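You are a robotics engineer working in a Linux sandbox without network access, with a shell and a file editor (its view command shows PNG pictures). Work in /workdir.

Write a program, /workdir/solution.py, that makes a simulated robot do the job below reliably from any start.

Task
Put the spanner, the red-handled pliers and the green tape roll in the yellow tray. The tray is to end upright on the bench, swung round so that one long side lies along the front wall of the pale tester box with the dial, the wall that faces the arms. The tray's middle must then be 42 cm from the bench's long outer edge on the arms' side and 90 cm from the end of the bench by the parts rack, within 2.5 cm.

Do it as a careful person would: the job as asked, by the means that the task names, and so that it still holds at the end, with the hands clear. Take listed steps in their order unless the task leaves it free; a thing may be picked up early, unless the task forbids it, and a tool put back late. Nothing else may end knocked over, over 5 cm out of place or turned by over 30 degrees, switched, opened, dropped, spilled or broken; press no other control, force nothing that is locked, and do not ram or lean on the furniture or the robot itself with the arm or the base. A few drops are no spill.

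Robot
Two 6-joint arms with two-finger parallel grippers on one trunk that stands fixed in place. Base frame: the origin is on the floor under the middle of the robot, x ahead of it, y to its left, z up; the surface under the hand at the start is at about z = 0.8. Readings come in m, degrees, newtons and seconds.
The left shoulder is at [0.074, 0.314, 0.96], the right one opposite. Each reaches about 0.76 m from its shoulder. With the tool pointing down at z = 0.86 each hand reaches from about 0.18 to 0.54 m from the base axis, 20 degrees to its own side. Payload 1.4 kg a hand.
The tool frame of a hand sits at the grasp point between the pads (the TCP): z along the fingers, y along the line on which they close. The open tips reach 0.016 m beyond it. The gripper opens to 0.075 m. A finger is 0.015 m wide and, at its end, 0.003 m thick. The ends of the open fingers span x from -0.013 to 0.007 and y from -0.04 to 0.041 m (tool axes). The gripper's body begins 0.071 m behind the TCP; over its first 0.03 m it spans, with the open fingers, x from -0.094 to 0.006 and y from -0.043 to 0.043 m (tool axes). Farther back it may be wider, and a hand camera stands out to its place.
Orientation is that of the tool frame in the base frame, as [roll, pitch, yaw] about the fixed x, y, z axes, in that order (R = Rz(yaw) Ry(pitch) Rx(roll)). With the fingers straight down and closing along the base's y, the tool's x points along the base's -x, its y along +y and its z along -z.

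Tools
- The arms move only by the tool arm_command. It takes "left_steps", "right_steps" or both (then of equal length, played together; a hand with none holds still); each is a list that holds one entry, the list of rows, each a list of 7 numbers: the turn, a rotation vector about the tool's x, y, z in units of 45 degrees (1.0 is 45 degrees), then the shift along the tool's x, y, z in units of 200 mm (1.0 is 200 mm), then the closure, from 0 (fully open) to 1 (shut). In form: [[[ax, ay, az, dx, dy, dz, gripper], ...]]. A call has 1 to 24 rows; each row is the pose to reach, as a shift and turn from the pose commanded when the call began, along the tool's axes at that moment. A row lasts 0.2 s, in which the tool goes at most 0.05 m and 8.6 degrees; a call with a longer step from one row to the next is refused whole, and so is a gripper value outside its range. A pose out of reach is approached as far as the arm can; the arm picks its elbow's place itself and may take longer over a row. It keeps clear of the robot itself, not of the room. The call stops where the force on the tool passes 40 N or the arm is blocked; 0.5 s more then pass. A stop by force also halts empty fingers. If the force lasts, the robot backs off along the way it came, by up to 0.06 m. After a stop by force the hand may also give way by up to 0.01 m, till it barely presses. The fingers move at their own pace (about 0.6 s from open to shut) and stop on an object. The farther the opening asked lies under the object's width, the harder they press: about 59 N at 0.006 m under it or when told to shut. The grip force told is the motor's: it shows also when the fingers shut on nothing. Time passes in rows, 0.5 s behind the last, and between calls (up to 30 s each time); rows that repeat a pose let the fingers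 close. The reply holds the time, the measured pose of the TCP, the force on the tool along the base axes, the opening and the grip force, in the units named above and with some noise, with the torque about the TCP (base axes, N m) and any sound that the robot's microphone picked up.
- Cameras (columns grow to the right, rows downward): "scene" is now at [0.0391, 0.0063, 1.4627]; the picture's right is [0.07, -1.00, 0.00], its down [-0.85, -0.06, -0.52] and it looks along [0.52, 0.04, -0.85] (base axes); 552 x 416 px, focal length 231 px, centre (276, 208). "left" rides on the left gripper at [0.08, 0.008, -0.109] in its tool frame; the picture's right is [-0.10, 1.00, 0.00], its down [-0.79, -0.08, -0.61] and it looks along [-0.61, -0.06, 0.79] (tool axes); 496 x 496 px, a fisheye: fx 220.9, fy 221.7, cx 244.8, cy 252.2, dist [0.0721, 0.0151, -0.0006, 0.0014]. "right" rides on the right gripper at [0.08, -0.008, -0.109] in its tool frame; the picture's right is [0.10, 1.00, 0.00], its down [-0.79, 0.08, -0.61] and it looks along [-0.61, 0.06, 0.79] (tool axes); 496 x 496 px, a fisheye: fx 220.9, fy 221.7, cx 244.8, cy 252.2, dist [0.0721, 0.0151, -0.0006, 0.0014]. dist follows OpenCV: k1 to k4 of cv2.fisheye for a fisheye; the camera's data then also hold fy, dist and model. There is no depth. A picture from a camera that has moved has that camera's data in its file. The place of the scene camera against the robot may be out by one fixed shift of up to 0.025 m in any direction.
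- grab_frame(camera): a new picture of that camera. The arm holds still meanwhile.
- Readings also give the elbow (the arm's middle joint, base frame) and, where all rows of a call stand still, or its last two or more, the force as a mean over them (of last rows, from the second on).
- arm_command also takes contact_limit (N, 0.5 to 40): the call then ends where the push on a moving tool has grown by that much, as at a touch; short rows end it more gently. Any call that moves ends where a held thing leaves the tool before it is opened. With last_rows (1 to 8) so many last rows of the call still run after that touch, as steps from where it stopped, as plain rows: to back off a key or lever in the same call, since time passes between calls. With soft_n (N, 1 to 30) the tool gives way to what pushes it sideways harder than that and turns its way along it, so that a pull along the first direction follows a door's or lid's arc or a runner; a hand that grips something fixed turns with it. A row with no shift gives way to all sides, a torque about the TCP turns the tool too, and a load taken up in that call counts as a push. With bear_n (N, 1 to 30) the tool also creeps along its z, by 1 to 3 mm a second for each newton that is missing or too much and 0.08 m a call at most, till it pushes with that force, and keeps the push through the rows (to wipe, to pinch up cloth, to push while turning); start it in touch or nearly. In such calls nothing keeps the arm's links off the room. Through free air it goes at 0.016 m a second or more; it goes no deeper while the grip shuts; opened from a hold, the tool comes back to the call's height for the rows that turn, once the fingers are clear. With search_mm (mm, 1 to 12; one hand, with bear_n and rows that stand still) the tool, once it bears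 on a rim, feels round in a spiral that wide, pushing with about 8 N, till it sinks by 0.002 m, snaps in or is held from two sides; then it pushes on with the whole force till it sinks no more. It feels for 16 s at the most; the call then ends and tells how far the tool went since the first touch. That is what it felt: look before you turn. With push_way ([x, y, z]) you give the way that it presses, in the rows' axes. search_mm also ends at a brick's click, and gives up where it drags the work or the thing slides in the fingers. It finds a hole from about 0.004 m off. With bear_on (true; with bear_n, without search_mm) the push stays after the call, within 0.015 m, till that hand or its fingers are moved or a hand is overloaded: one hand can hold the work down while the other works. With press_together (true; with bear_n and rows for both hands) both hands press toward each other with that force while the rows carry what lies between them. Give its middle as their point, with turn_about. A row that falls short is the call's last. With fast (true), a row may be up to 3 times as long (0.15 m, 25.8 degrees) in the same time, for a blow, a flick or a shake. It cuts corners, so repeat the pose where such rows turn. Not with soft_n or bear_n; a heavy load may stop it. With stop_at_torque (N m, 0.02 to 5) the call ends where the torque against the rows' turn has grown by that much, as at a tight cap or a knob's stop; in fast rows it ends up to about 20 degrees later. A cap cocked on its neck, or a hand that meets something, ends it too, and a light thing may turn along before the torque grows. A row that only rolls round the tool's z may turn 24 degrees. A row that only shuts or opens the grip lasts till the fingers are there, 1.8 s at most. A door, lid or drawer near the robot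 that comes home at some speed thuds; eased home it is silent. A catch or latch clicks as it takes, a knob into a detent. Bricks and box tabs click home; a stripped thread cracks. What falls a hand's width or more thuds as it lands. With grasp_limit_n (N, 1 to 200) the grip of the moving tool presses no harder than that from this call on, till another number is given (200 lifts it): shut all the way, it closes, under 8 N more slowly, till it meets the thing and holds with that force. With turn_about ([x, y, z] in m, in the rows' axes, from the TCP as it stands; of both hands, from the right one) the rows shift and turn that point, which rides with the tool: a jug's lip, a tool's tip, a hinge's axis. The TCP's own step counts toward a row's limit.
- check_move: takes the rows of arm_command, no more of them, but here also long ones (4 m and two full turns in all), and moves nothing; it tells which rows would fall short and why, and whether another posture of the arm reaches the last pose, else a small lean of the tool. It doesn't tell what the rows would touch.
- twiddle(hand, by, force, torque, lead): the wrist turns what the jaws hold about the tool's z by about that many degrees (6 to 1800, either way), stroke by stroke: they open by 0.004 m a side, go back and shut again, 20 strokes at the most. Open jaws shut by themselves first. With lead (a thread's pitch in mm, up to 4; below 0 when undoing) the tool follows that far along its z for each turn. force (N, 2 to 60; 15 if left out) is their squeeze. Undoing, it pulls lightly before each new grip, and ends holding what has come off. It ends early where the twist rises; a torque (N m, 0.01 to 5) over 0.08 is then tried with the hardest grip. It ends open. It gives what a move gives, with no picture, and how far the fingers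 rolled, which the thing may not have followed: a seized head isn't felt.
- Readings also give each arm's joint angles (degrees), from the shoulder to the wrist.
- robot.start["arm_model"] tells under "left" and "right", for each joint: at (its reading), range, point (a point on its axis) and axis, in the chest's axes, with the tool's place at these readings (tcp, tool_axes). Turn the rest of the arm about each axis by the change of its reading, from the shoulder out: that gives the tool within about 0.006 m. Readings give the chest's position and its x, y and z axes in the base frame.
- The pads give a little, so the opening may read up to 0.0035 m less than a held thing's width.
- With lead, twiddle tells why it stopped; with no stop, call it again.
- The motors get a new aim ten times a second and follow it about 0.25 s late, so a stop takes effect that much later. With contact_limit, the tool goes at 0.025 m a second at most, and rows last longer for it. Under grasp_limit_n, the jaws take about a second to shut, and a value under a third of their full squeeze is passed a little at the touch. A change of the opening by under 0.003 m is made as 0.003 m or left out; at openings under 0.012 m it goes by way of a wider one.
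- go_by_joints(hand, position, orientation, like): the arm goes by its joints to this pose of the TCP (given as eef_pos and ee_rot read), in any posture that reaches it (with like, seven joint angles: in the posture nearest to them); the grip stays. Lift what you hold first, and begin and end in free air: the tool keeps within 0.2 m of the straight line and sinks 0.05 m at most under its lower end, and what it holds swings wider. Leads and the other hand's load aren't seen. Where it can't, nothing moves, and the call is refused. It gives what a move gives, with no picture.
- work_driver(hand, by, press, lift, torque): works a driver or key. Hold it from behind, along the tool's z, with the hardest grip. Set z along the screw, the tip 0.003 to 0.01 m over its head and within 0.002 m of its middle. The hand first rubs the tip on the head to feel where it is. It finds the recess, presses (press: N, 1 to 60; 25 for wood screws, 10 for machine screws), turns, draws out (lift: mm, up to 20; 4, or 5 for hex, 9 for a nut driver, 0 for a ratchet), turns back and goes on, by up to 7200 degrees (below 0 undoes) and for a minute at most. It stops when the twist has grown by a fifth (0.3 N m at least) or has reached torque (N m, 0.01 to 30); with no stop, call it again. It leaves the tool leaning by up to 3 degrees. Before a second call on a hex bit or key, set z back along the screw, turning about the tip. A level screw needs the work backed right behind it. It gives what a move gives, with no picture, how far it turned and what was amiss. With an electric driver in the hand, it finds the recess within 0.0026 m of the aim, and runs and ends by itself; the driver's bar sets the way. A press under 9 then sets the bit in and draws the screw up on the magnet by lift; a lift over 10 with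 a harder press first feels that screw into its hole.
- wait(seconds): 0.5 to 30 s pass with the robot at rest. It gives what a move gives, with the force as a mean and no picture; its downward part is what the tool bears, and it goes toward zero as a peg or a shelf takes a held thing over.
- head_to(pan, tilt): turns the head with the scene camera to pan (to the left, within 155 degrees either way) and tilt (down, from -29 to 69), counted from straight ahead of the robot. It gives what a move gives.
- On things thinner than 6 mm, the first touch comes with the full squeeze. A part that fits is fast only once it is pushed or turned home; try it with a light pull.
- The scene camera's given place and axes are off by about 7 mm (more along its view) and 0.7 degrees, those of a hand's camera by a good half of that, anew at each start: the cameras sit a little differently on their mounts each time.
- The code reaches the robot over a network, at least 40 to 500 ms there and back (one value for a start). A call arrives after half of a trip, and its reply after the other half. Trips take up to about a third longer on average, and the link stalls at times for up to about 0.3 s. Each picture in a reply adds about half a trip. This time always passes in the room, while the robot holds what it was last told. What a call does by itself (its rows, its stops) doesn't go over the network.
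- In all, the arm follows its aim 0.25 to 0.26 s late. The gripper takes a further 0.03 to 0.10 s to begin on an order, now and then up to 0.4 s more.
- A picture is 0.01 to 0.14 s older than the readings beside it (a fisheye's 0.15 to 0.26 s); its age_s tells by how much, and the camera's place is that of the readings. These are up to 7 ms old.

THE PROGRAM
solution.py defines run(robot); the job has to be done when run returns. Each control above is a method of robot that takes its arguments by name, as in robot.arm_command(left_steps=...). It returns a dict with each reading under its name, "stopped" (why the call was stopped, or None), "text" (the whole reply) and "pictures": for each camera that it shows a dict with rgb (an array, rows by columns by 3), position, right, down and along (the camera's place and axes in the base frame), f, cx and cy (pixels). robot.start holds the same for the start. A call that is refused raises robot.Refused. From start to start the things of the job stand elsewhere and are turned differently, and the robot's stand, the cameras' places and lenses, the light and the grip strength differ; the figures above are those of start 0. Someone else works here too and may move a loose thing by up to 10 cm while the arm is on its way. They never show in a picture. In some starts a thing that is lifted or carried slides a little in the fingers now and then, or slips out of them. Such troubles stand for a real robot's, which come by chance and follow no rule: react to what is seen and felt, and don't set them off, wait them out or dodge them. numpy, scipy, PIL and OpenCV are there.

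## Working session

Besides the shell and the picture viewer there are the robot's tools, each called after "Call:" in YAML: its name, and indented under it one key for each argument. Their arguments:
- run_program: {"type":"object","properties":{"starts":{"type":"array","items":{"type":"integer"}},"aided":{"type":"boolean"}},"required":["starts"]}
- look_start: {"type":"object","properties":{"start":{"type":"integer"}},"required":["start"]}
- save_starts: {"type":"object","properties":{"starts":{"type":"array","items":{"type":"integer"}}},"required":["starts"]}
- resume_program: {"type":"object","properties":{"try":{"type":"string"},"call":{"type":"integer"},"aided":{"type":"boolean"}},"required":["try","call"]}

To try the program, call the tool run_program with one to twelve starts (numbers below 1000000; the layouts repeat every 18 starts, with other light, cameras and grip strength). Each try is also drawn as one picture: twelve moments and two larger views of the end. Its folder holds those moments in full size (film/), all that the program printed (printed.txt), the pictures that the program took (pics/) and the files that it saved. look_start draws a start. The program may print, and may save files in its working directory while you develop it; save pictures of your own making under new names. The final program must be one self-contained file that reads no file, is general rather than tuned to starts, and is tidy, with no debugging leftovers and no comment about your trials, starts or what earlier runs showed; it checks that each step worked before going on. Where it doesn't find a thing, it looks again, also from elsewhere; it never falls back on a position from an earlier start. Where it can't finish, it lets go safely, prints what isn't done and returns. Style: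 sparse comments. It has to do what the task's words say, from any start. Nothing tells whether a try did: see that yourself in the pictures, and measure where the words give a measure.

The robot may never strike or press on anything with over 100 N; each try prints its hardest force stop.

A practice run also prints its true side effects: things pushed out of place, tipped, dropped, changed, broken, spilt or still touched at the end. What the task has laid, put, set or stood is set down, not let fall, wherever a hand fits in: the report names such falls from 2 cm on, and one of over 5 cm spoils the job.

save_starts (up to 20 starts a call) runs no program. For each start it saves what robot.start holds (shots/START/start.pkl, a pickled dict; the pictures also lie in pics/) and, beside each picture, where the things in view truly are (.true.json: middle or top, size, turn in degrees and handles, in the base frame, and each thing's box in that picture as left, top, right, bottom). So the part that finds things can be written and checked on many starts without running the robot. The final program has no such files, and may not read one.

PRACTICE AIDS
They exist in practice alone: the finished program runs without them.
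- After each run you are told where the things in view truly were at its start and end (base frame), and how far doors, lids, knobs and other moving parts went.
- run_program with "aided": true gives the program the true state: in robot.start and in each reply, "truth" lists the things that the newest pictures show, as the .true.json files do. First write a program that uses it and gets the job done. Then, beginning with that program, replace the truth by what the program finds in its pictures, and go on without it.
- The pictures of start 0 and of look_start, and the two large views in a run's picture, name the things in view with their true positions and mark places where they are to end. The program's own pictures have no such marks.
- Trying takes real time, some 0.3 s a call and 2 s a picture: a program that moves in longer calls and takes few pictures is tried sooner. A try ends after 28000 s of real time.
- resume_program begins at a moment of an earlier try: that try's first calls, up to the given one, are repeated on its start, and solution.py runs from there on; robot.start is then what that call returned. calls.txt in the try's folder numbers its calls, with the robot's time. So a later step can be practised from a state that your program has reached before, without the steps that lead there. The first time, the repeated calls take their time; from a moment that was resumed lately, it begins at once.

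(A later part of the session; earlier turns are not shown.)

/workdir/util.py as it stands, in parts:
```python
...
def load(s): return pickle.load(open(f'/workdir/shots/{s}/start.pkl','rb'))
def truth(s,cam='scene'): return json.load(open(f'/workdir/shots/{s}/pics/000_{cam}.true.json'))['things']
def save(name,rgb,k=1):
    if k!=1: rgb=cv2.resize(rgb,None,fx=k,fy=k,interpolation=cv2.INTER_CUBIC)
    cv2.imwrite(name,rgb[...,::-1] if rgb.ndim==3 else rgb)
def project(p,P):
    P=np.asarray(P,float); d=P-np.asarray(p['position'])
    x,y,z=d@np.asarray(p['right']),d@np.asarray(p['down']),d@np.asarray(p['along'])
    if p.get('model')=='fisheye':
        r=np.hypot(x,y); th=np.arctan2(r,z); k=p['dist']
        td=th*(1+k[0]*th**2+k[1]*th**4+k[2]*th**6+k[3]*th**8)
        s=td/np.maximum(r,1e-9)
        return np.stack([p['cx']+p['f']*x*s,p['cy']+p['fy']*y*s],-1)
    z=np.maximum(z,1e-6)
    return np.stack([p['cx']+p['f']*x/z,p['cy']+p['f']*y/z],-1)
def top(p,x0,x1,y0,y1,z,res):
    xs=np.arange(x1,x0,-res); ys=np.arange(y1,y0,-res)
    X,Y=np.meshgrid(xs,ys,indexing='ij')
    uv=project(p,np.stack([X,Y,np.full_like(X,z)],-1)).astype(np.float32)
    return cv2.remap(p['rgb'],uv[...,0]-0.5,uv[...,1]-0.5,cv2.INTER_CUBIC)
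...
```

View /workdir/v/t1.png

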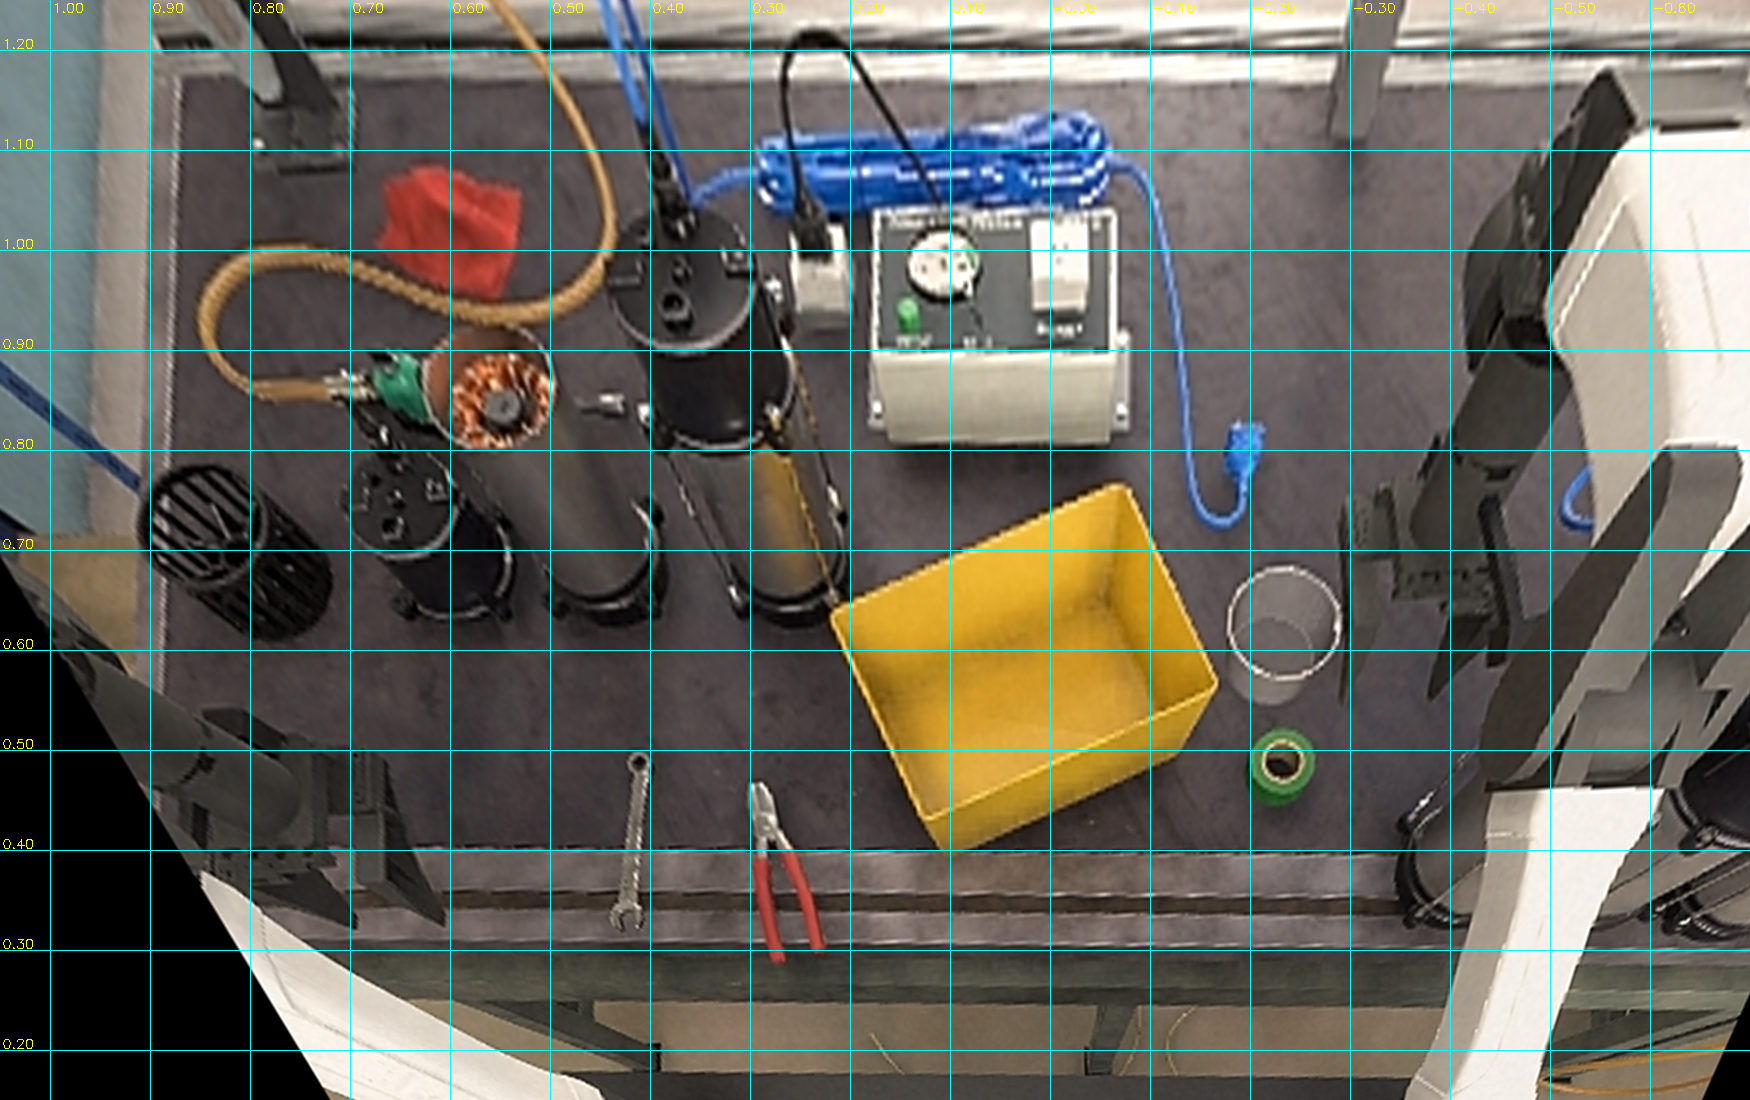

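View /workdir/v/lab.png

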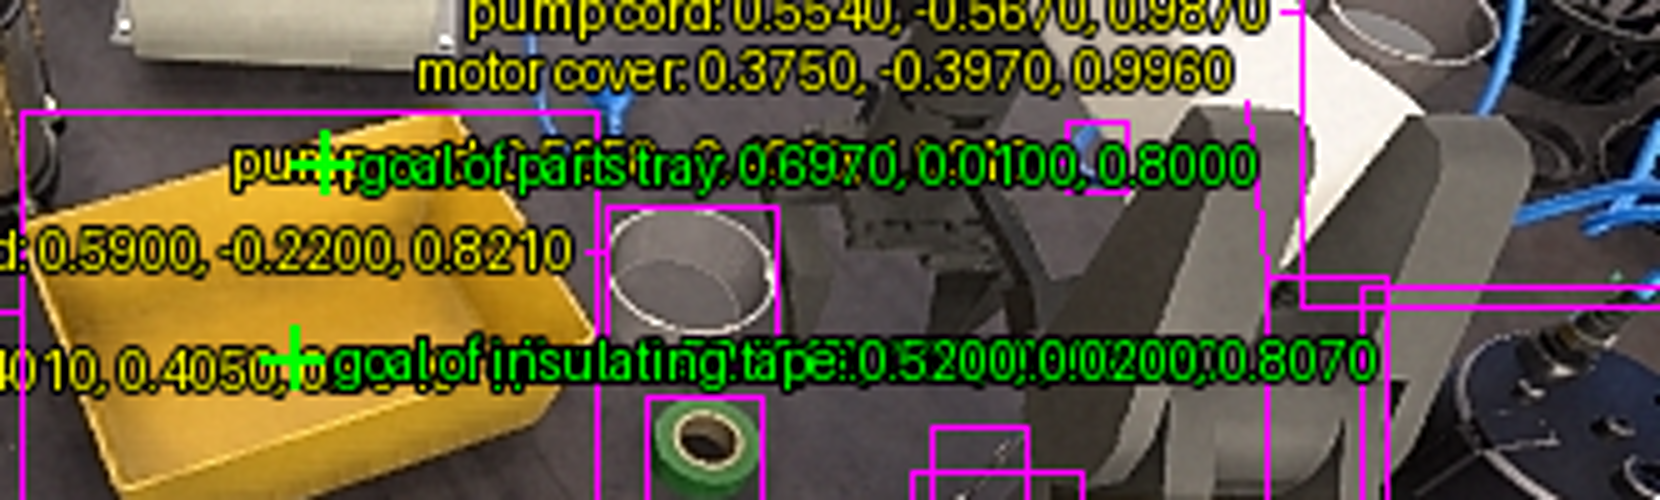

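```bash
cd /workdir; cat > kin.py <<'E'
import numpy as np
from scipy.spatial.transform import Rotation as Rot
def fk(m,q):
    R=np.eye(3); t=np.zeros(3); pts=[]
    for a,p,ax,qq in zip(m['at'],m['point'],m['axis'],q):
        p=np.array(p); ax=np.array(ax,float); pts.append(R@p+t)
        if not ax.any(): continue
        r=Rot.from_rotvec(ax/np.linalg.norm(ax)*np.radians(qq-a)).as_matrix()
        t=t+R@(p-r@p); R=R@r
    return R@np.array(m['tcp'])+t, R@np.array(m['tool_axes']).T, np.array(pts)
E
python3 -c "
from util import *; from kin import *
np.set_printoptions(precision=4,suppress=True)
for s in (0,2,10):
  d=load(s)
  for h in ('left','right'):
    m=d['arm_model'][h]
    p,R,pts=fk(m,[0,90,0,0,90,90,0]); print(s,h,p,R.round(3).tolist()); print(pts.round(4).tolist())
"
cat > solution.py <<'E'
import numpy as np, pickle, time
from scipy.spatial.transform import Rotation as Rot
def pose(r,h): return np.array(r[h+'_eef_pos']), Rot.from_euler('xyz',r[h+'_ee_rot'],degrees=True)
def rows(r,h,p,R,g,n):
    p0,R0=pose(r,h); dp=R0.inv().apply(np.array(p)-p0); dr=(R0.inv()*R).as_rotvec(degrees=True)
    return [[list(dr*k/n/45)+list(dp*k/n/0.2)+[g] for k in range(1,n+1)]]
def E(*a): return Rot.from_euler('xyz',a,degrees=True)
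def run(robot):
    print([a for a in dir(robot) if not a.startswith('_')])
    r=robot.start; log=[r]
    print(r.get('truth'))
    def go(L,Rr,g=0,n=12):
        nonlocal r
        r=robot.arm_command(left_steps=rows(r,'left',*L,g,n),right_steps=rows(r,'right',*Rr,g,n)); log.append(r)
        print('want',L[0],L[1].as_euler('xyz',degrees=True),Rr[0],Rr[1].as_euler('xyz',degrees=True)); print(r['text']); print(list(r), list(r['pictures']))
    def pics(*cs):
        for c in cs:
            x=robot.grab_frame(camera=c); log.append(x); print(x['text'])
    go(([0.30,0.5,1.0],E(180,0,180)),([0.45,-0.2,1.0],E(180,0,180)))
    go(([0.33,0.12,1.02],E(180,0,180)),([0.33,-0.12,1.02],E(180,0,180)))
    pics('scene','left','right')
    go(([0.36,0.08,1.15],E(180,60,120)),([0.36,-0.12,1.15],E(180,60,-120)),n=16)
    pics('scene','left','right')
    go(([0.33,0.08,1.2],E(180,85,90)),([0.36,-0.15,1.15],E(180,60,-120)),g=1,n=16)
    pics('scene','left','right')
    x=robot.head_to(pan=30,tilt=55); print(x['text'], list(x['pictures']))
    pics('scene')
    x=robot.check_move(left_steps=[[[0,0,0,0,0,3,0]]]); print(x)
    pickle.dump(log,open('log.pkl','wb'))
E
```

```text
0 left [ 0.5451  0.2999 -0.1803] [[-1.0, 0.0, -0.0], [0.0, 1.0, -0.0], [0.0, -0.0, -1.0]]
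[[0.06, 0.3, -0.0409], [0.08, 0.3, -0.0], [0.08, 0.3, 0.0], [0.344, 0.3, 0.0001], [0.5891, 0.3, 0.0601], [0.6285, 0.3, -0.0139], [0.5891, 0.2999, -0.0492]]
0 right [ 0.545  -0.3001 -0.1802] [[-1.0, 0.0, 0.0], [0.0, 1.0, 0.0], [-0.0, -0.0, -1.0]]
[[0.06, -0.3, -0.0409], [0.08, -0.3, 0.0], [0.08, -0.3, 0.0], [0.3439, -0.3, 0.0], [0.589, -0.3, 0.06], [0.6285, -0.3, -0.0139], [0.589, -0.3, -0.0493]]
2 left [ 0.545   0.3    -0.1803] [[-1.0, 0.0, 0.0], [0.0, 1.0, -0.0], [-0.0, -0.0, -1.0]]
[[0.06, 0.3, -0.0409], [0.08, 0.3, 0.0], [0.08, 0.3, 0.0], [0.3439, 0.3, 0.0], [0.5889, 0.3, 0.0601], [0.6284, 0.3, -0.014], [0.5889, 0.3, -0.0493]]
2 right [ 0.545  -0.3    -0.1803] [[-1.0, -0.0, -0.0], [-0.0, 1.0, -0.0], [0.0, -0.0, -1.0]]
[[0.06, -0.3, -0.0409], [0.08, -0.3, 0.0], [0.08, -0.3, 0.0], [0.344, -0.3, 0.0], [0.589, -0.3, 0.06], [0.6285, -0.2999, -0.014], [0.589, -0.3, -0.0493]]
10 left [ 0.545   0.3    -0.1803] [[-1.0, 0.0, -0.0], [0.0, 1.0, 0.0], [0.0, 0.0, -1.0]]
[[0.06, 0.3, -0.0409], [0.08, 0.3, 0.0], [0.08, 0.3, 0.0], [0.344, 0.2999, 0.0], [0.589, 0.3, 0.0599], [0.6285, 0.3, -0.014], [0.5891, 0.2999, -0.0494]]
10 right [ 0.5451 -0.3001 -0.1802] [[-1.0, -0.0, 0.0], [-0.0, 1.0, -0.0], [-0.0, -0.0, -1.0]]
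[[0.06, -0.3, -0.0409], [0.08, -0.2999, 0.0], [0.08, -0.2999, 0.0], [0.344, -0.3, 0.0], [0.5891, -0.3, 0.06], [0.6286, -0.3, -0.014], [0.5891, -0.3, -0.0493]]
```

Call:
run_program:
  starts: [0]
  aided: true

```text
start 0: the program ran to its end; ended at 18 s after 16 calls; force stops 0; side effects: none; picture: runs/003_start0/film.png
truly, at the start (base frame, m): spanner middle [0.414, 0.453, 0.804], turned -80.0 degrees; parts tray middle [0.52, 0.02, 0.845], turned -65.0 degrees; pliers middle [0.374, 0.277, 0.808], turned 3.0 degrees; insulating tape middle [0.399, -0.208, 0.809], turned -28.0 degrees; bench end top [0.87, 0.27, 0.8], turned -90.0 degrees; long bolt middle [0.418, -0.347, 0.893], turned -86.0 degrees; tub at the bench end middle [0.59, -0.22, 0.821], turned -90.0 degrees; finished motor middle [0.375, -0.397, 0.875], turned -86.0 degrees; pump cord middle [0.525, -0.402, 1.021]; long bolt middle [0.325, -0.354, 0.893], turned -86.0 degrees; motor cover middle [0.375, -0.397, 0.996], turned -86.0 degrees; long bolt middle [0.32, -0.488, 0.893], turned -82.0 degrees; finished motor middle [0.373, -0.528, 0.875], turned -82.0 degrees; motor cover middle [0.373, -0.528, 0.996], turned -82.0 degrees; screw tub middle [0.611, -0.558, 0.817], turned -90.0 degrees; pump cord middle [0.554, -0.567, 0.987]
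truly, at the end (base frame, m): spanner middle [0.414, 0.453, 0.804], turned -80.0 degrees; parts tray middle [0.52, 0.02, 0.845], turned -65.0 degrees; pliers middle [0.374, 0.277, 0.808], turned 3.0 degrees; insulating tape middle [0.399, -0.208, 0.809], turned -28.0 degrees; bench end top [0.87, 0.27, 0.8], turned -90.0 degrees; motor cover middle [0.375, -0.397, 0.996], turned -86.0 degrees; long bolt middle [0.418, -0.347, 0.893], turned -86.0 degrees; long bolt middle [0.325, -0.354, 0.893], turned -86.0 degrees; pump cord middle [0.525, -0.402, 1.021]; finished motor middle [0.375, -0.397, 0.875], turned -86.0 degrees; long bolt middle [0.332, -0.447, 0.893], turned -86.0 degrees; cord hank middle [0.626, -0.417, 1.262], turned -90.0 degrees; tub at the bench end middle [0.59, -0.22, 0.821], turned -90.0 degrees; motor cover middle [0.373, -0.528, 0.996], turned -82.0 degrees; long bolt middle [0.32, -0.488, 0.893], turned -82.0 degrees
(row 1: the arm would meet the other arm; short by 0.258 m and 0.0 degrees; no clear posture reaches the last pose from here)', 'left hand would fall short': 'row 1 (row 1: the arm would meet the other arm; short by 0.258 m and 0.0 degrees; no clear posture reaches the last pose from here)', 'truth': [{'name': 'spanner', 'centre': [0.414, 0.453, 0.804], 'size': [0.174, 0.03, 0.009], 'yaw': -80.0, 'tilt': 1, 'foot_top_z': [0.798, 0.809], 'handles': [[0.413, 0.452, 0.804]]}, {'name': 'parts tray', 'centre': [0.52, 0.02, 0.845], 'size': [0.28, 0.2, 0.09], 'yaw': -65.0, 'tilt': 0, 'foot_top_z': [0.8, 0.89]}, {'name': 'pliers', 'centre': [0.374, 0.277, 0.808], 'size': [0.173, 0.04, 0.016], 'yaw': 3.0, 'tilt': 1, 'foot_top_z': [0.798, 0.817], 'handles': [[0.334, 0.283, 0.807]]}, {'name': 'insulating tape', 'centre': [0.399, -0.208, 0.809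], 'size': [0.062, 0.062, 0.019], 'yaw': -28.0, 'tilt': 0, 'foot_top_z': [0.8, 0.819]}, {'name': 'bench end', 'top': [0.87, 0.27, 0.8], 'size': [1.1, 0.6], 'yaw': -90.0}, {'name': 'motor cover', 'centre': [0.375, -0.397, 0.996], 'size': [0.113, 0.113, 0.108], 'yaw': -86.0, 'tilt': 0, 'foot_top_z': [0.942, 1.05]}, {'name': 'long bolt', 'centre': [0.418, -0.347, 0.893], 'size': [0.009, 0.009, 0.15], 'yaw': -86.0, 'tilt': 0, 'foot_top_z': [0.818, 0.968]}, {'name': 'long bolt', 'centre': [0.325, -0.354, 0.893], 'size': [0.009, 0.009, 0.15], 'yaw': -86.0, 'tilt': 0, 'foot_top_z': [0.818, 0.968]}, {'name': 'pump cord', 'centre': [0.525, -0.402, 1.021], 'corners': [[0.64, -0.423, 1.041], [0.409, -0.395, 1.05], [0.409, -0.395, 1.05], [0.64, -0.423, 1.041]], 'top_z': 1.077}, {'name': 'finished motor', 'centre': [0.375, -0.397, 0.875], 'size': [0.113, 0.113, 0.15], 'yaw': -86.0, 'tilt': 0, 'foot_top_z': [0.8, 0.95]}, {'name': 'long bolt', 'centre': [0.332, -0.447, 0.893], 'size': [0.009, 0.009, 0.15], 'yaw': -86.0, 'tilt': 0, 'foot_top_z': [0.818, 0.968]}, {'name': 'cord hank', 'centre': [0.626, -0.417, 1.262], 'size': [0.07, 0.068, 0.448], 'yaw': -90.0, 'tilt': 0, 'foot_top_z': [1.038, 1.486]}, {'name': 'tub at the bench end', 'centre': [0.59, -0.22, 0.821], 'size': [0.104, 0.101, 0.043], 'yaw': -90.0, 'tilt': 0, 'foot_top_z': [0.8, 0.843]}, {'name': 'motor cover', 'centre': [0.373, -0.528, 0.996], 'size': [0.113, 0.113, 0.108], 'yaw': -82.0, 'tilt': 0, 'foot_top_z': [0.942, 1.05]}, {'name': 'long bolt', 'centre': [0.32, -0.488, 0.893], 'size': [0.009, 0.009, 0.15], 'yaw': -82.0, 'tilt': 0, 'foot_top_z': [0.818, 0.968]}], 'pictures': {}}
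```

```bash
cd /workdir; ls -R runs/003_start0 | head -70; cat runs/003_start0/calls.txt; cut -c1-400 runs/003_start0/printed.txt | grep -v elbow | grep -v chest | grep -v torque | head -120
```

```text
runs/003_start0:
calls.txt
film
film.png
log.pkl
pics
printed.txt
solution.py

runs/003_start0/film:
00_0s.png
01_6s.png
02_6s.png
03_6s.png
04_6s.png
05_11s.png
06_11s.png
07_15s.png
08_15s.png
09_18s.png
10_18s.png
11_18s.png

runs/003_start0/pics:
000_left.json
000_left.png
000_right.json
000_right.png
000_scene.json
000_scene.png
004_scene.json
004_scene.png
005_left.json
005_left.png
006_right.json
006_right.png
008_scene.json
008_scene.png
009_left.json
009_left.png
010_right.json
010_right.png
012_scene.json
012_scene.png
013_left.json
013_left.png
014_right.json
014_right.png
016_scene.json
016_scene.png
1 2.5 s arm_command
2 5.5 s arm_command
3 5.8 s grab_frame
4 6.1 s grab_frame
5 6.4 s grab_frame
6 10.4 s arm_command
7 10.6 s grab_frame
8 10.9 s grab_frame
9 11.2 s grab_frame
10 15.2 s arm_command
11 15.5 s grab_frame
12 15.8 s grab_frame
13 16.1 s grab_frame
14 17.7 s head_to
15 17.9 s grab_frame
16 18.2 s check_move
['Refused', 'start']
[{'name': 'spanner', 'centre': [0.414, 0.453, 0.804], 'size': [0.174, 0.03, 0.009], 'yaw': -80.0, 'tilt': 1, 'foot_top_z': [0.798, 0.809], 'handles': [[0.413, 0.452, 0.804]]}, {'name': 'parts tray', 'centre': [0.52, 0.02, 0.845], 'size': [0.28, 0.2, 0.09], 'yaw': -65.0, 'tilt': 0, 'foot_top_z': [0.8, 0.89]}, {'name': 'pliers', 'centre': [0.374, 0.277, 0.808], 'size': [0.173, 0.04, 0.016], 'yaw': 3
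want [0.3, 0.5, 1.0] [180.   0. 180.] [0.45, -0.2, 1.0] [180.   0. 180.]
time_s: 2.5
left_eef_pos: [0.2938, 0.5192, 0.97]
left_ee_rot: [-179.9, -0.5, -179.9]
left_force: [2.2, 1.8, -1.2]
left_width: 0.0749
left_grip_force: 0.1
left_joint angles: [-38.1, 18.4, 0.0, 85.5, 76.5, 90.2, -38.0]
right_eef_pos: [0.4654, -0.2353, 0.9514]
right_ee_rot: [179.7, -0.7, -179.5]
right_force: [2.4, -0.4, -1.0]
right_width: 0.0749
right_grip_force: 0.0
right_joint angles: [8.1, 45.7, 0.0, 47.4, 87.6, 89.6, 7.6]
right hand out of reach, approached as far as the arm can: row 9 (row 9: joint 4 at its end (1 is at the shoulder); short by 0.015 m and 0.0 degrees)
left joints allow a turn about the tool's z of: [80.0, -160.0]
right joints allow a turn about the tool's z of: [110.0, -130.0]
head pan, tilt: [4.3, 58.7]
want [0.33, 0.12, 1.02] [180.   0. 180.] [0.33, -0.12, 1.02] [180.   0. 180.]
time_s: 5.5
left_eef_pos: [0.3278, 0.1273, 1.0202]
left_ee_rot: [-179.8, 0.3, 179.6]
left_force: [-5.3, 3.8, -2.9]
left_width: 0.0749
left_grip_force: 0.1
left_joint angles: [29.0, 19.5, 0.0, 72.4, 87.8, 90.0, 28.6]
left hand out of reach, approached as far as the arm can: row 12 (row 12: joint 4 at its end (1 is at the shoulder); short by 0.01 m and 0.0 degrees)
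right_eef_pos: [0.3359, -0.1228, 1.0195]
right_ee_rot: [179.6, 0.9, 179.9]
right_force: [4.0, 0.6, 0.6]
right_width: 0.0749
right_grip_force: 0.1
right_joint angles: [29.0, 21.2, 0.0, 70.2, 87.7, 90.1, 29.1]
right hand out of reach, approached as far as the arm can: row 12 (row 12: joint 4 at its end (1 is at the shoulder); short by 0.009 m and 0.0 degrees)
left joints allow a turn about the tool's z of: [150.0, -90.0]
right joints allow a turn about the tool's z of: [90.0, -150.0]
head pan, tilt: [4.3, 58.7]
taken
taken
taken
want [0.36, 0.08, 1.15] [180.  60. 120.] [0.36, -0.12, 1.15] [ 180.   60. -120.]
time_s: 10.4
left_eef_pos: [0.3606, 0.0807, 1.149]
left_ee_rot: [179.9, 59.3, 120.5]
left_force: [2.0, -2.0, 4.1]
left_width: 0.0749
left_grip_force: 0.1
left_joint angles: [25.7, -10.5, 0.0, 92.1, 43.9, 61.5, -18.8]
right_eef_pos: [0.3572, -0.1174, 1.1486]
right_ee_rot: [179.8, 59.3, -120.6]
right_force: [1.2, 1.8, 1.1]
right_width: 0.0749
right_grip_force: 0.0
right_joint angles: [18.4, -13.3, 0.0, 93.6, 47.9, 55.5, -24.0]
left joints allow a turn about the tool's z of: [100.0, -140.0]
right joints allow a turn about the tool's z of: [150.0, -90.0]
head pan, tilt: [4.3, 58.7]
taken
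taken
taken
want [0.33, 0.08, 1.2] [180.  85.  90.] [0.36, -0.15, 1.15] [ 180.   60. -120.]
time_s: 15.2
left_eef_pos: [0.3288, 0.0802, 1.2027]
left_ee_rot: [169.6, 84.8, 79.6]
left_force: [-1.7, 0.4, -0.4]
left_width: 0.0
left_grip_force: 45.2
left_joint angles: [12.3, -12.1, 0.0, 99.2, 25.9, 13.3, -23.4]
right_eef_pos: [0.3618, -0.1506, 1.1484]
right_ee_rot: [-179.6, 60.2, -119.8]
right_force: [-0.7, 1.5, -2.3]
right_width: 0.0
right_grip_force: 44.9
right_joint angles: [10.4, -13.7, 0.0, 93.6, 51.4, 48.9, -30.3]
left joints allow a turn about the tool's z of: [100.0, -140.0]
right joints allow a turn about the tool's z of: [160.0, -90.0]
head pan, tilt: [4.3, 58.7]
taken
taken
taken
time_s: 17.7
left_eef_pos: [0.3288, 0.0802, 1.2027]
left_ee_rot: [169.6, 84.8, 79.6]
left_force: [0.0, -0.2, 1.1]
left_width: 0.0
left_grip_force: 45.1
left_joint angles: [12.3, -12.1, 0.0, 99.2, 25.9, 13.3, -23.4]
right_eef_pos: [0.3618, -0.1505, 1.1486]
right_ee_rot: [-179.6, 60.2, -119.8]
right_force: [0.3, 0.6, -1.6]
right_width: 0.0
right_grip_force: 45.3
right_joint angles: [10.4, -13.7, 0.0, 93.6, 51.4, 48.9, -30.3]
head pan, tilt: [29.9, 54.9] []
taken
{'stopped': None, 'text': 'left hand would fall short: row 1 (row 1: the arm would meet the other arm; short by 0.258 m and 0.0 degrees; no clear posture reaches the last pose from here)', 'left hand would fall short': 'row 1 (row 1: the arm would meet the other arm; short by 0.258 m and 0.0 degrees; no clear posture reaches the last pose from here)', 'truth': [{'name': 'spanner', 'centre': [0.414
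```

View /workdir/runs/003_start0/film.png

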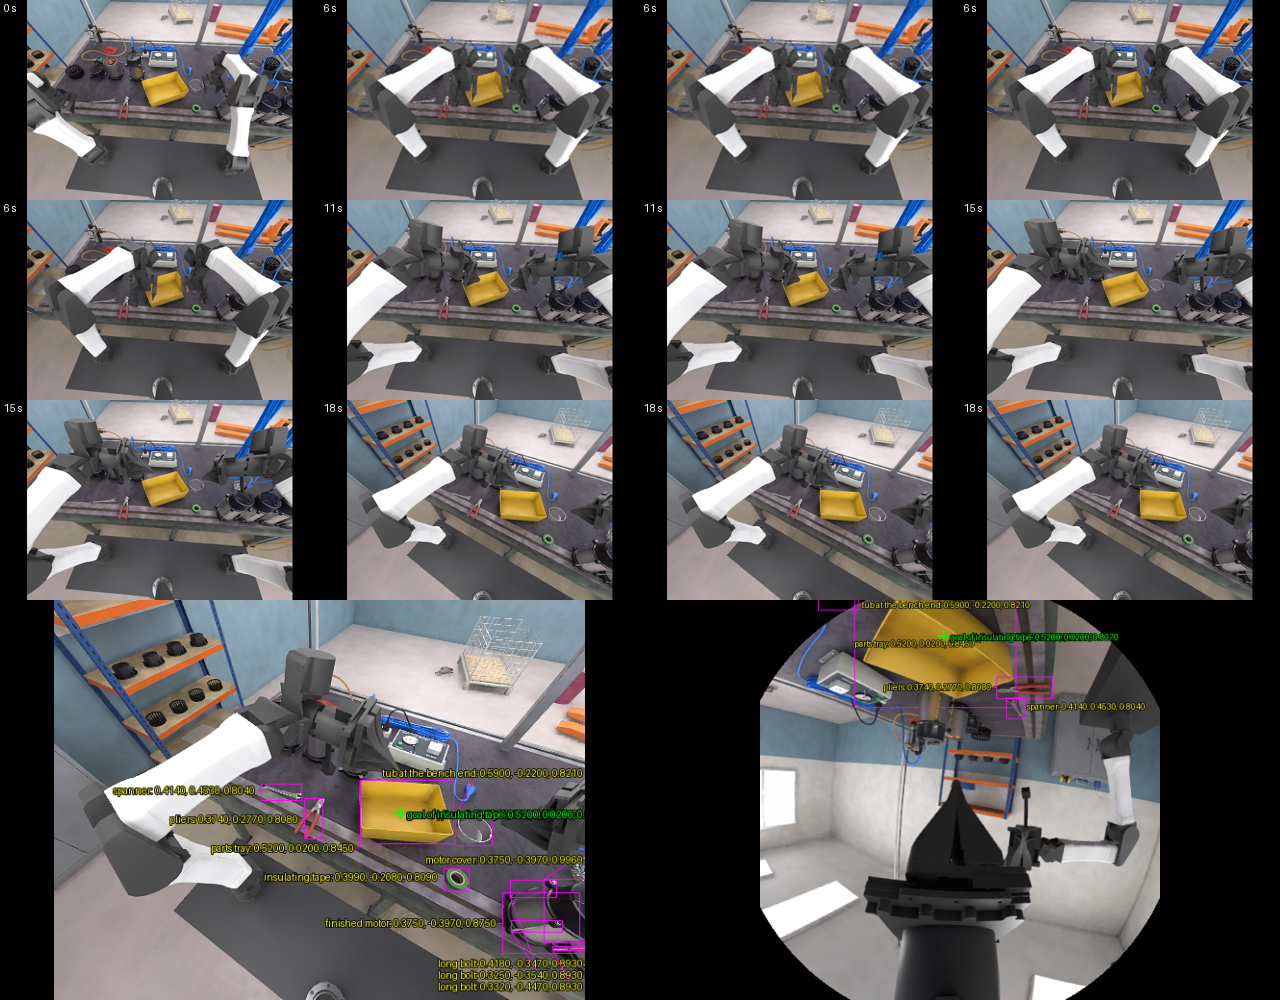

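```bash
cd /workdir; python3 -c "
import cv2,numpy as np
P='runs/003_start0/pics/'
def c(n,x0,x1,y0,y1,k):
    im=cv2.imread(P+n)[y0:y1,x0:x1]; im=(255*(im/255.)**0.6).astype('uint8'); return cv2.resize(im,None,fx=k,fy=k,interpolation=cv2.INTER_CUBIC)
a=c('012_scene.png',60,500,40,200,3); 
b=c('014_right.png',260,480,200,360,3); d=c('009_left.png',20,240,180,340,3)
cv2.imwrite('v/a.png',np.vstack([a,np.hstack([b,d])]))
"
```

```text
(no output)
```

View /workdir/v/a.png

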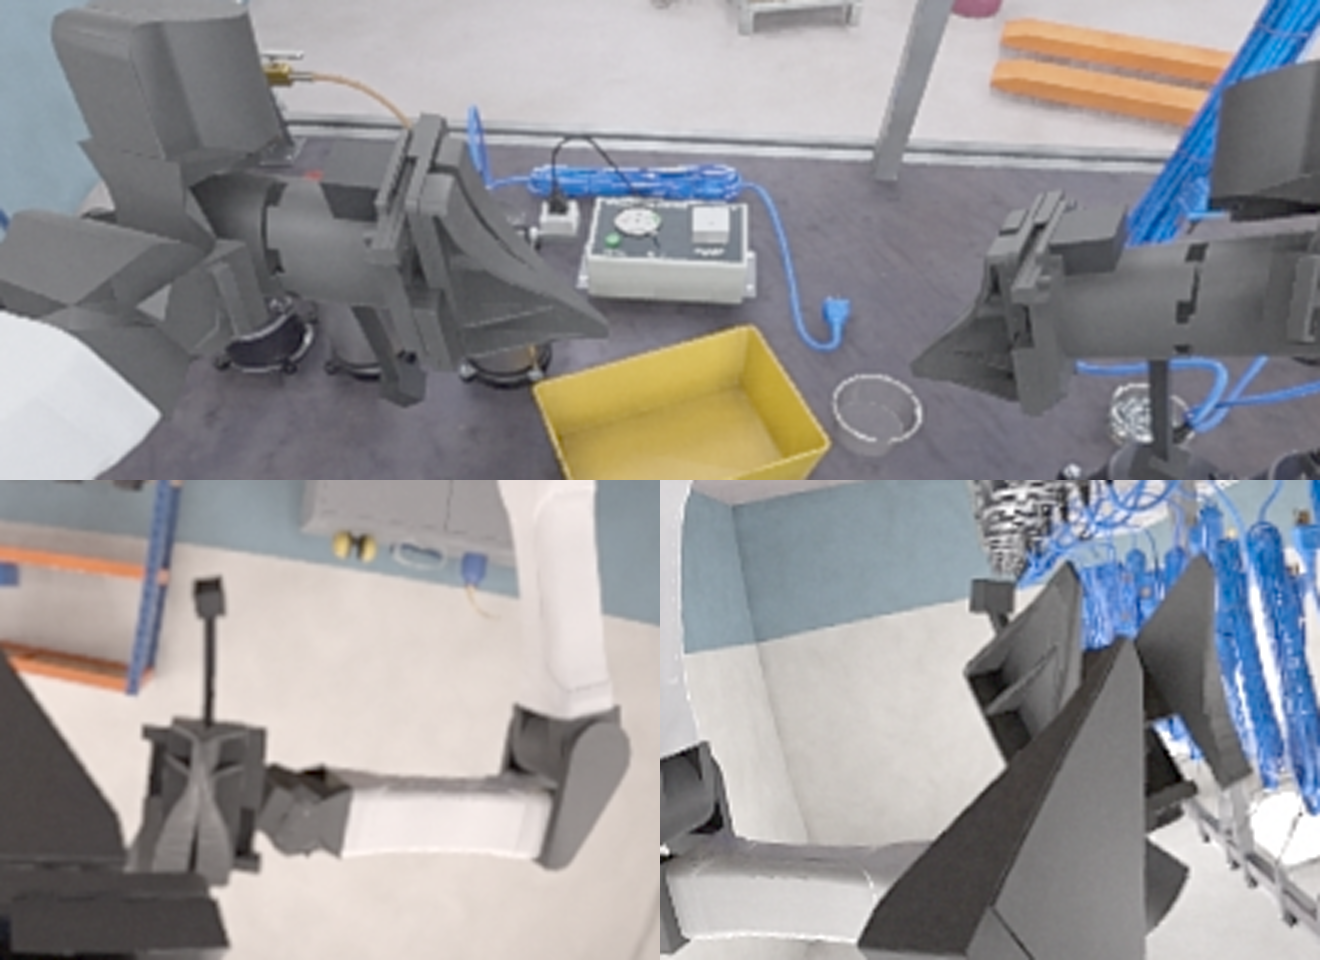

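```bash
cd /workdir; cat > t1.py <<'E'
from util import *
S=[0,1,2,6,8,9,10,12,13,14,15,16,17]
def off(s):
    t=[x for x in truth(s) if x['name']=='parts tray'][0]; return t['centre'][0]-0.52,t['centre'][1]-0.02
if __name__=='__main__':
  ims=[]
  for s in S[:1]+S[2:]:
    d=load(s); dx,dy=off(s); b=(0.2+dx,0.95+dx,-0.5+dy,1.0+dy); res=0.003
    im=top(d['pictures']['scene'],*b,0.8,res)[:250,:500].copy()
    def px(x,y): return int(round((b[3]-y)/res)),int(round((b[1]-x)/res))
    for t in truth(s):
        if t['name'] in('spanner','pliers','insulating tape'): cv2.circle(im,px(*t['centre'][:2]),1,(0,255,255),-1)
    cv2.line(im,px(0.277+dx,0.91+dy),px(0.277+dx,0.7+dy),(255,0,255),1); cv2.line(im,px(0.277+dx,0.91+dy),px(0.6+dx,0.91+dy),(255,0,255),1)
    cv2.putText(im,str(s),(5,15),0,0.5,(255,255,0),1); ims.append(im)
  save('v/a.png',np.vstack([np.hstack(ims[i:i+3]) for i in range(0,12,3)]))
E
python3 t1.py
```

```text
(no output)
```

View /workdir/v/a.png

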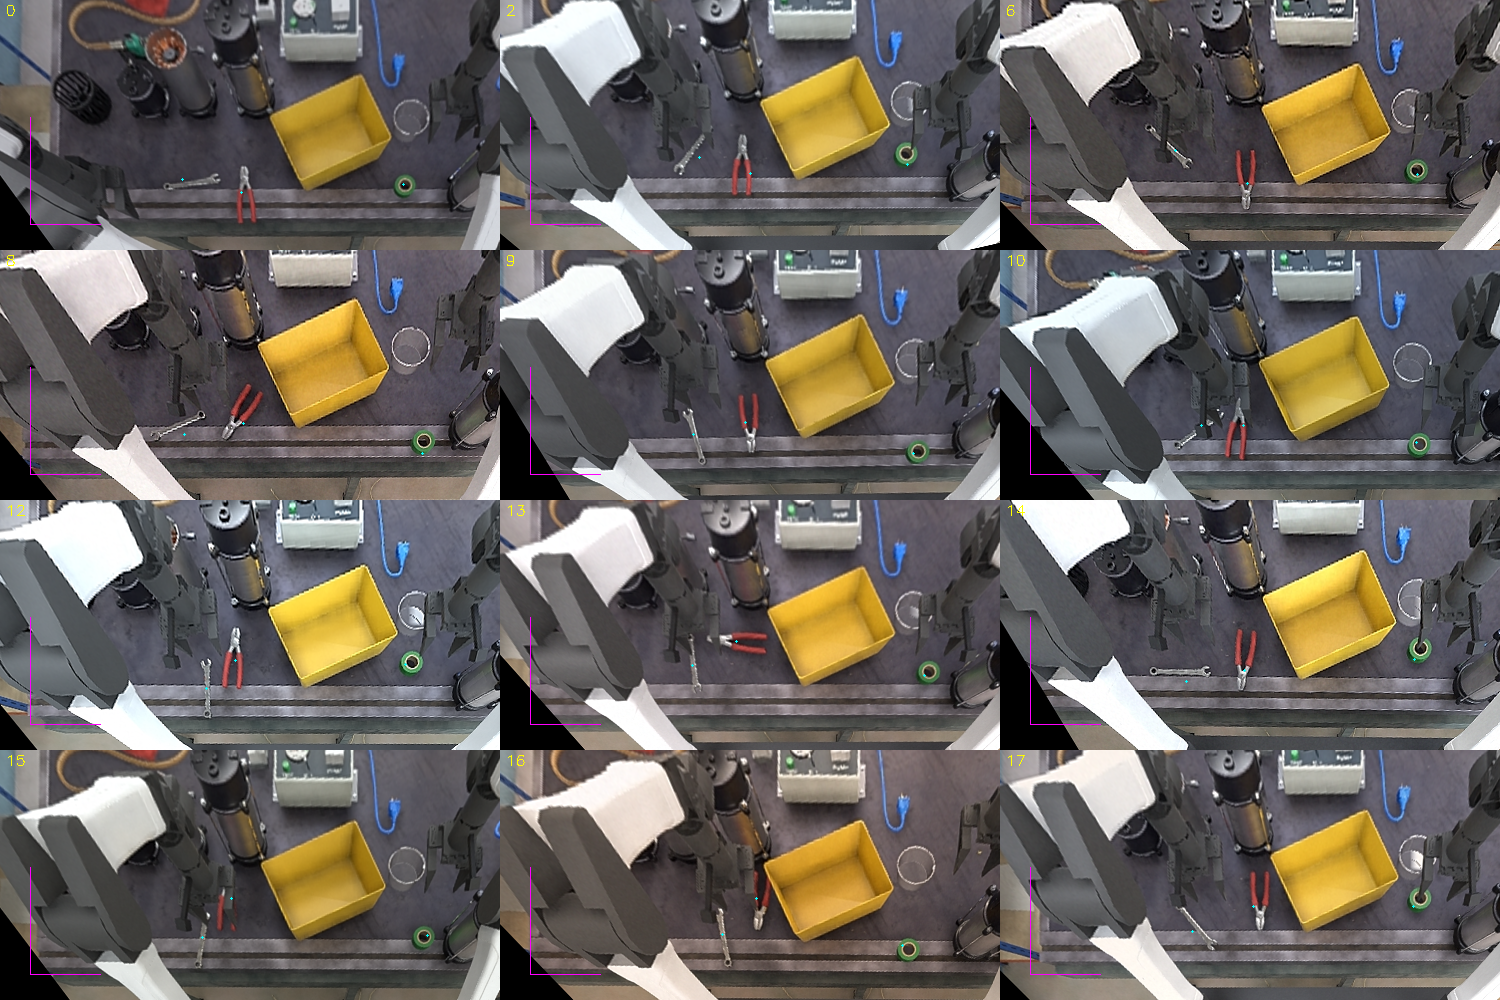

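```bash
cd /workdir; cat > t2.py <<'E'
from util import *
from scipy.spatial.transform import Rotation as Rot
log=pickle.load(open('runs/003_start0/log.pkl','rb'))
def view(r,p,h,x):
    R=Rot.from_euler('xyz',r[h+'_ee_rot'],degrees=True).as_matrix(); t=np.array(r[h+'_eef_pos'])
    res=0.0004
    Z,Y=np.meshgrid(np.arange(0.03,-0.12,-res),np.arange(-0.09,0.09,res),indexing='ij')
    P=np.stack([np.full_like(Y,x),Y,Z],-1)@R.T+t
    uv=project(p,P).astype(np.float32)
    im=cv2.remap(p['rgb'],uv[...,0]-0.5,uv[...,1]-0.5,cv2.INTER_CUBIC); im=(255*(im/255.)**0.5).astype('uint8')
    for z in np.arange(0.02,-0.12,-0.02):
        k=int((0.03-z)/res); cv2.line(im,(0,k),(450,k),(0,255,255),1); cv2.putText(im,f'{z:.2f}',(0,k),0,0.4,(255,255,0))
    for y in np.arange(-0.08,0.09,0.02):
        k=int((y+0.09)/res); cv2.line(im,(k,0),(k,375),(0,255,255),1)
    print(R.T@(p['position']-t))
    return im
a=[view(log[0],log[0]['pictures']['left'],'left',0.006),view(log[6],log[8]['pictures']['left'],'left',0.006),view(log[10],log[12]['pictures']['left'],'left',0.006)]
b=[view(log[0],log[0]['pictures']['right'],'right',0.006),view(log[6],log[9]['pictures']['right'],'right',0.006),view(log[10],log[13]['pictures']['right'],'right',0.006)]
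save('v/a.png',np.vstack([np.hstack(a),np.hstack(b)]))
E
python3 t2.py
```

```text
[ 0.08015197  0.00831543 -0.11031897]
[ 0.07981555  0.00825416 -0.1101226 ]
[ 0.07923231  0.00788489 -0.10967939]
[ 0.07927678 -0.00727338 -0.10901697]
[ 0.07980675 -0.00814914 -0.10878003]
[ 0.07967934 -0.00810669 -0.10869013]
```

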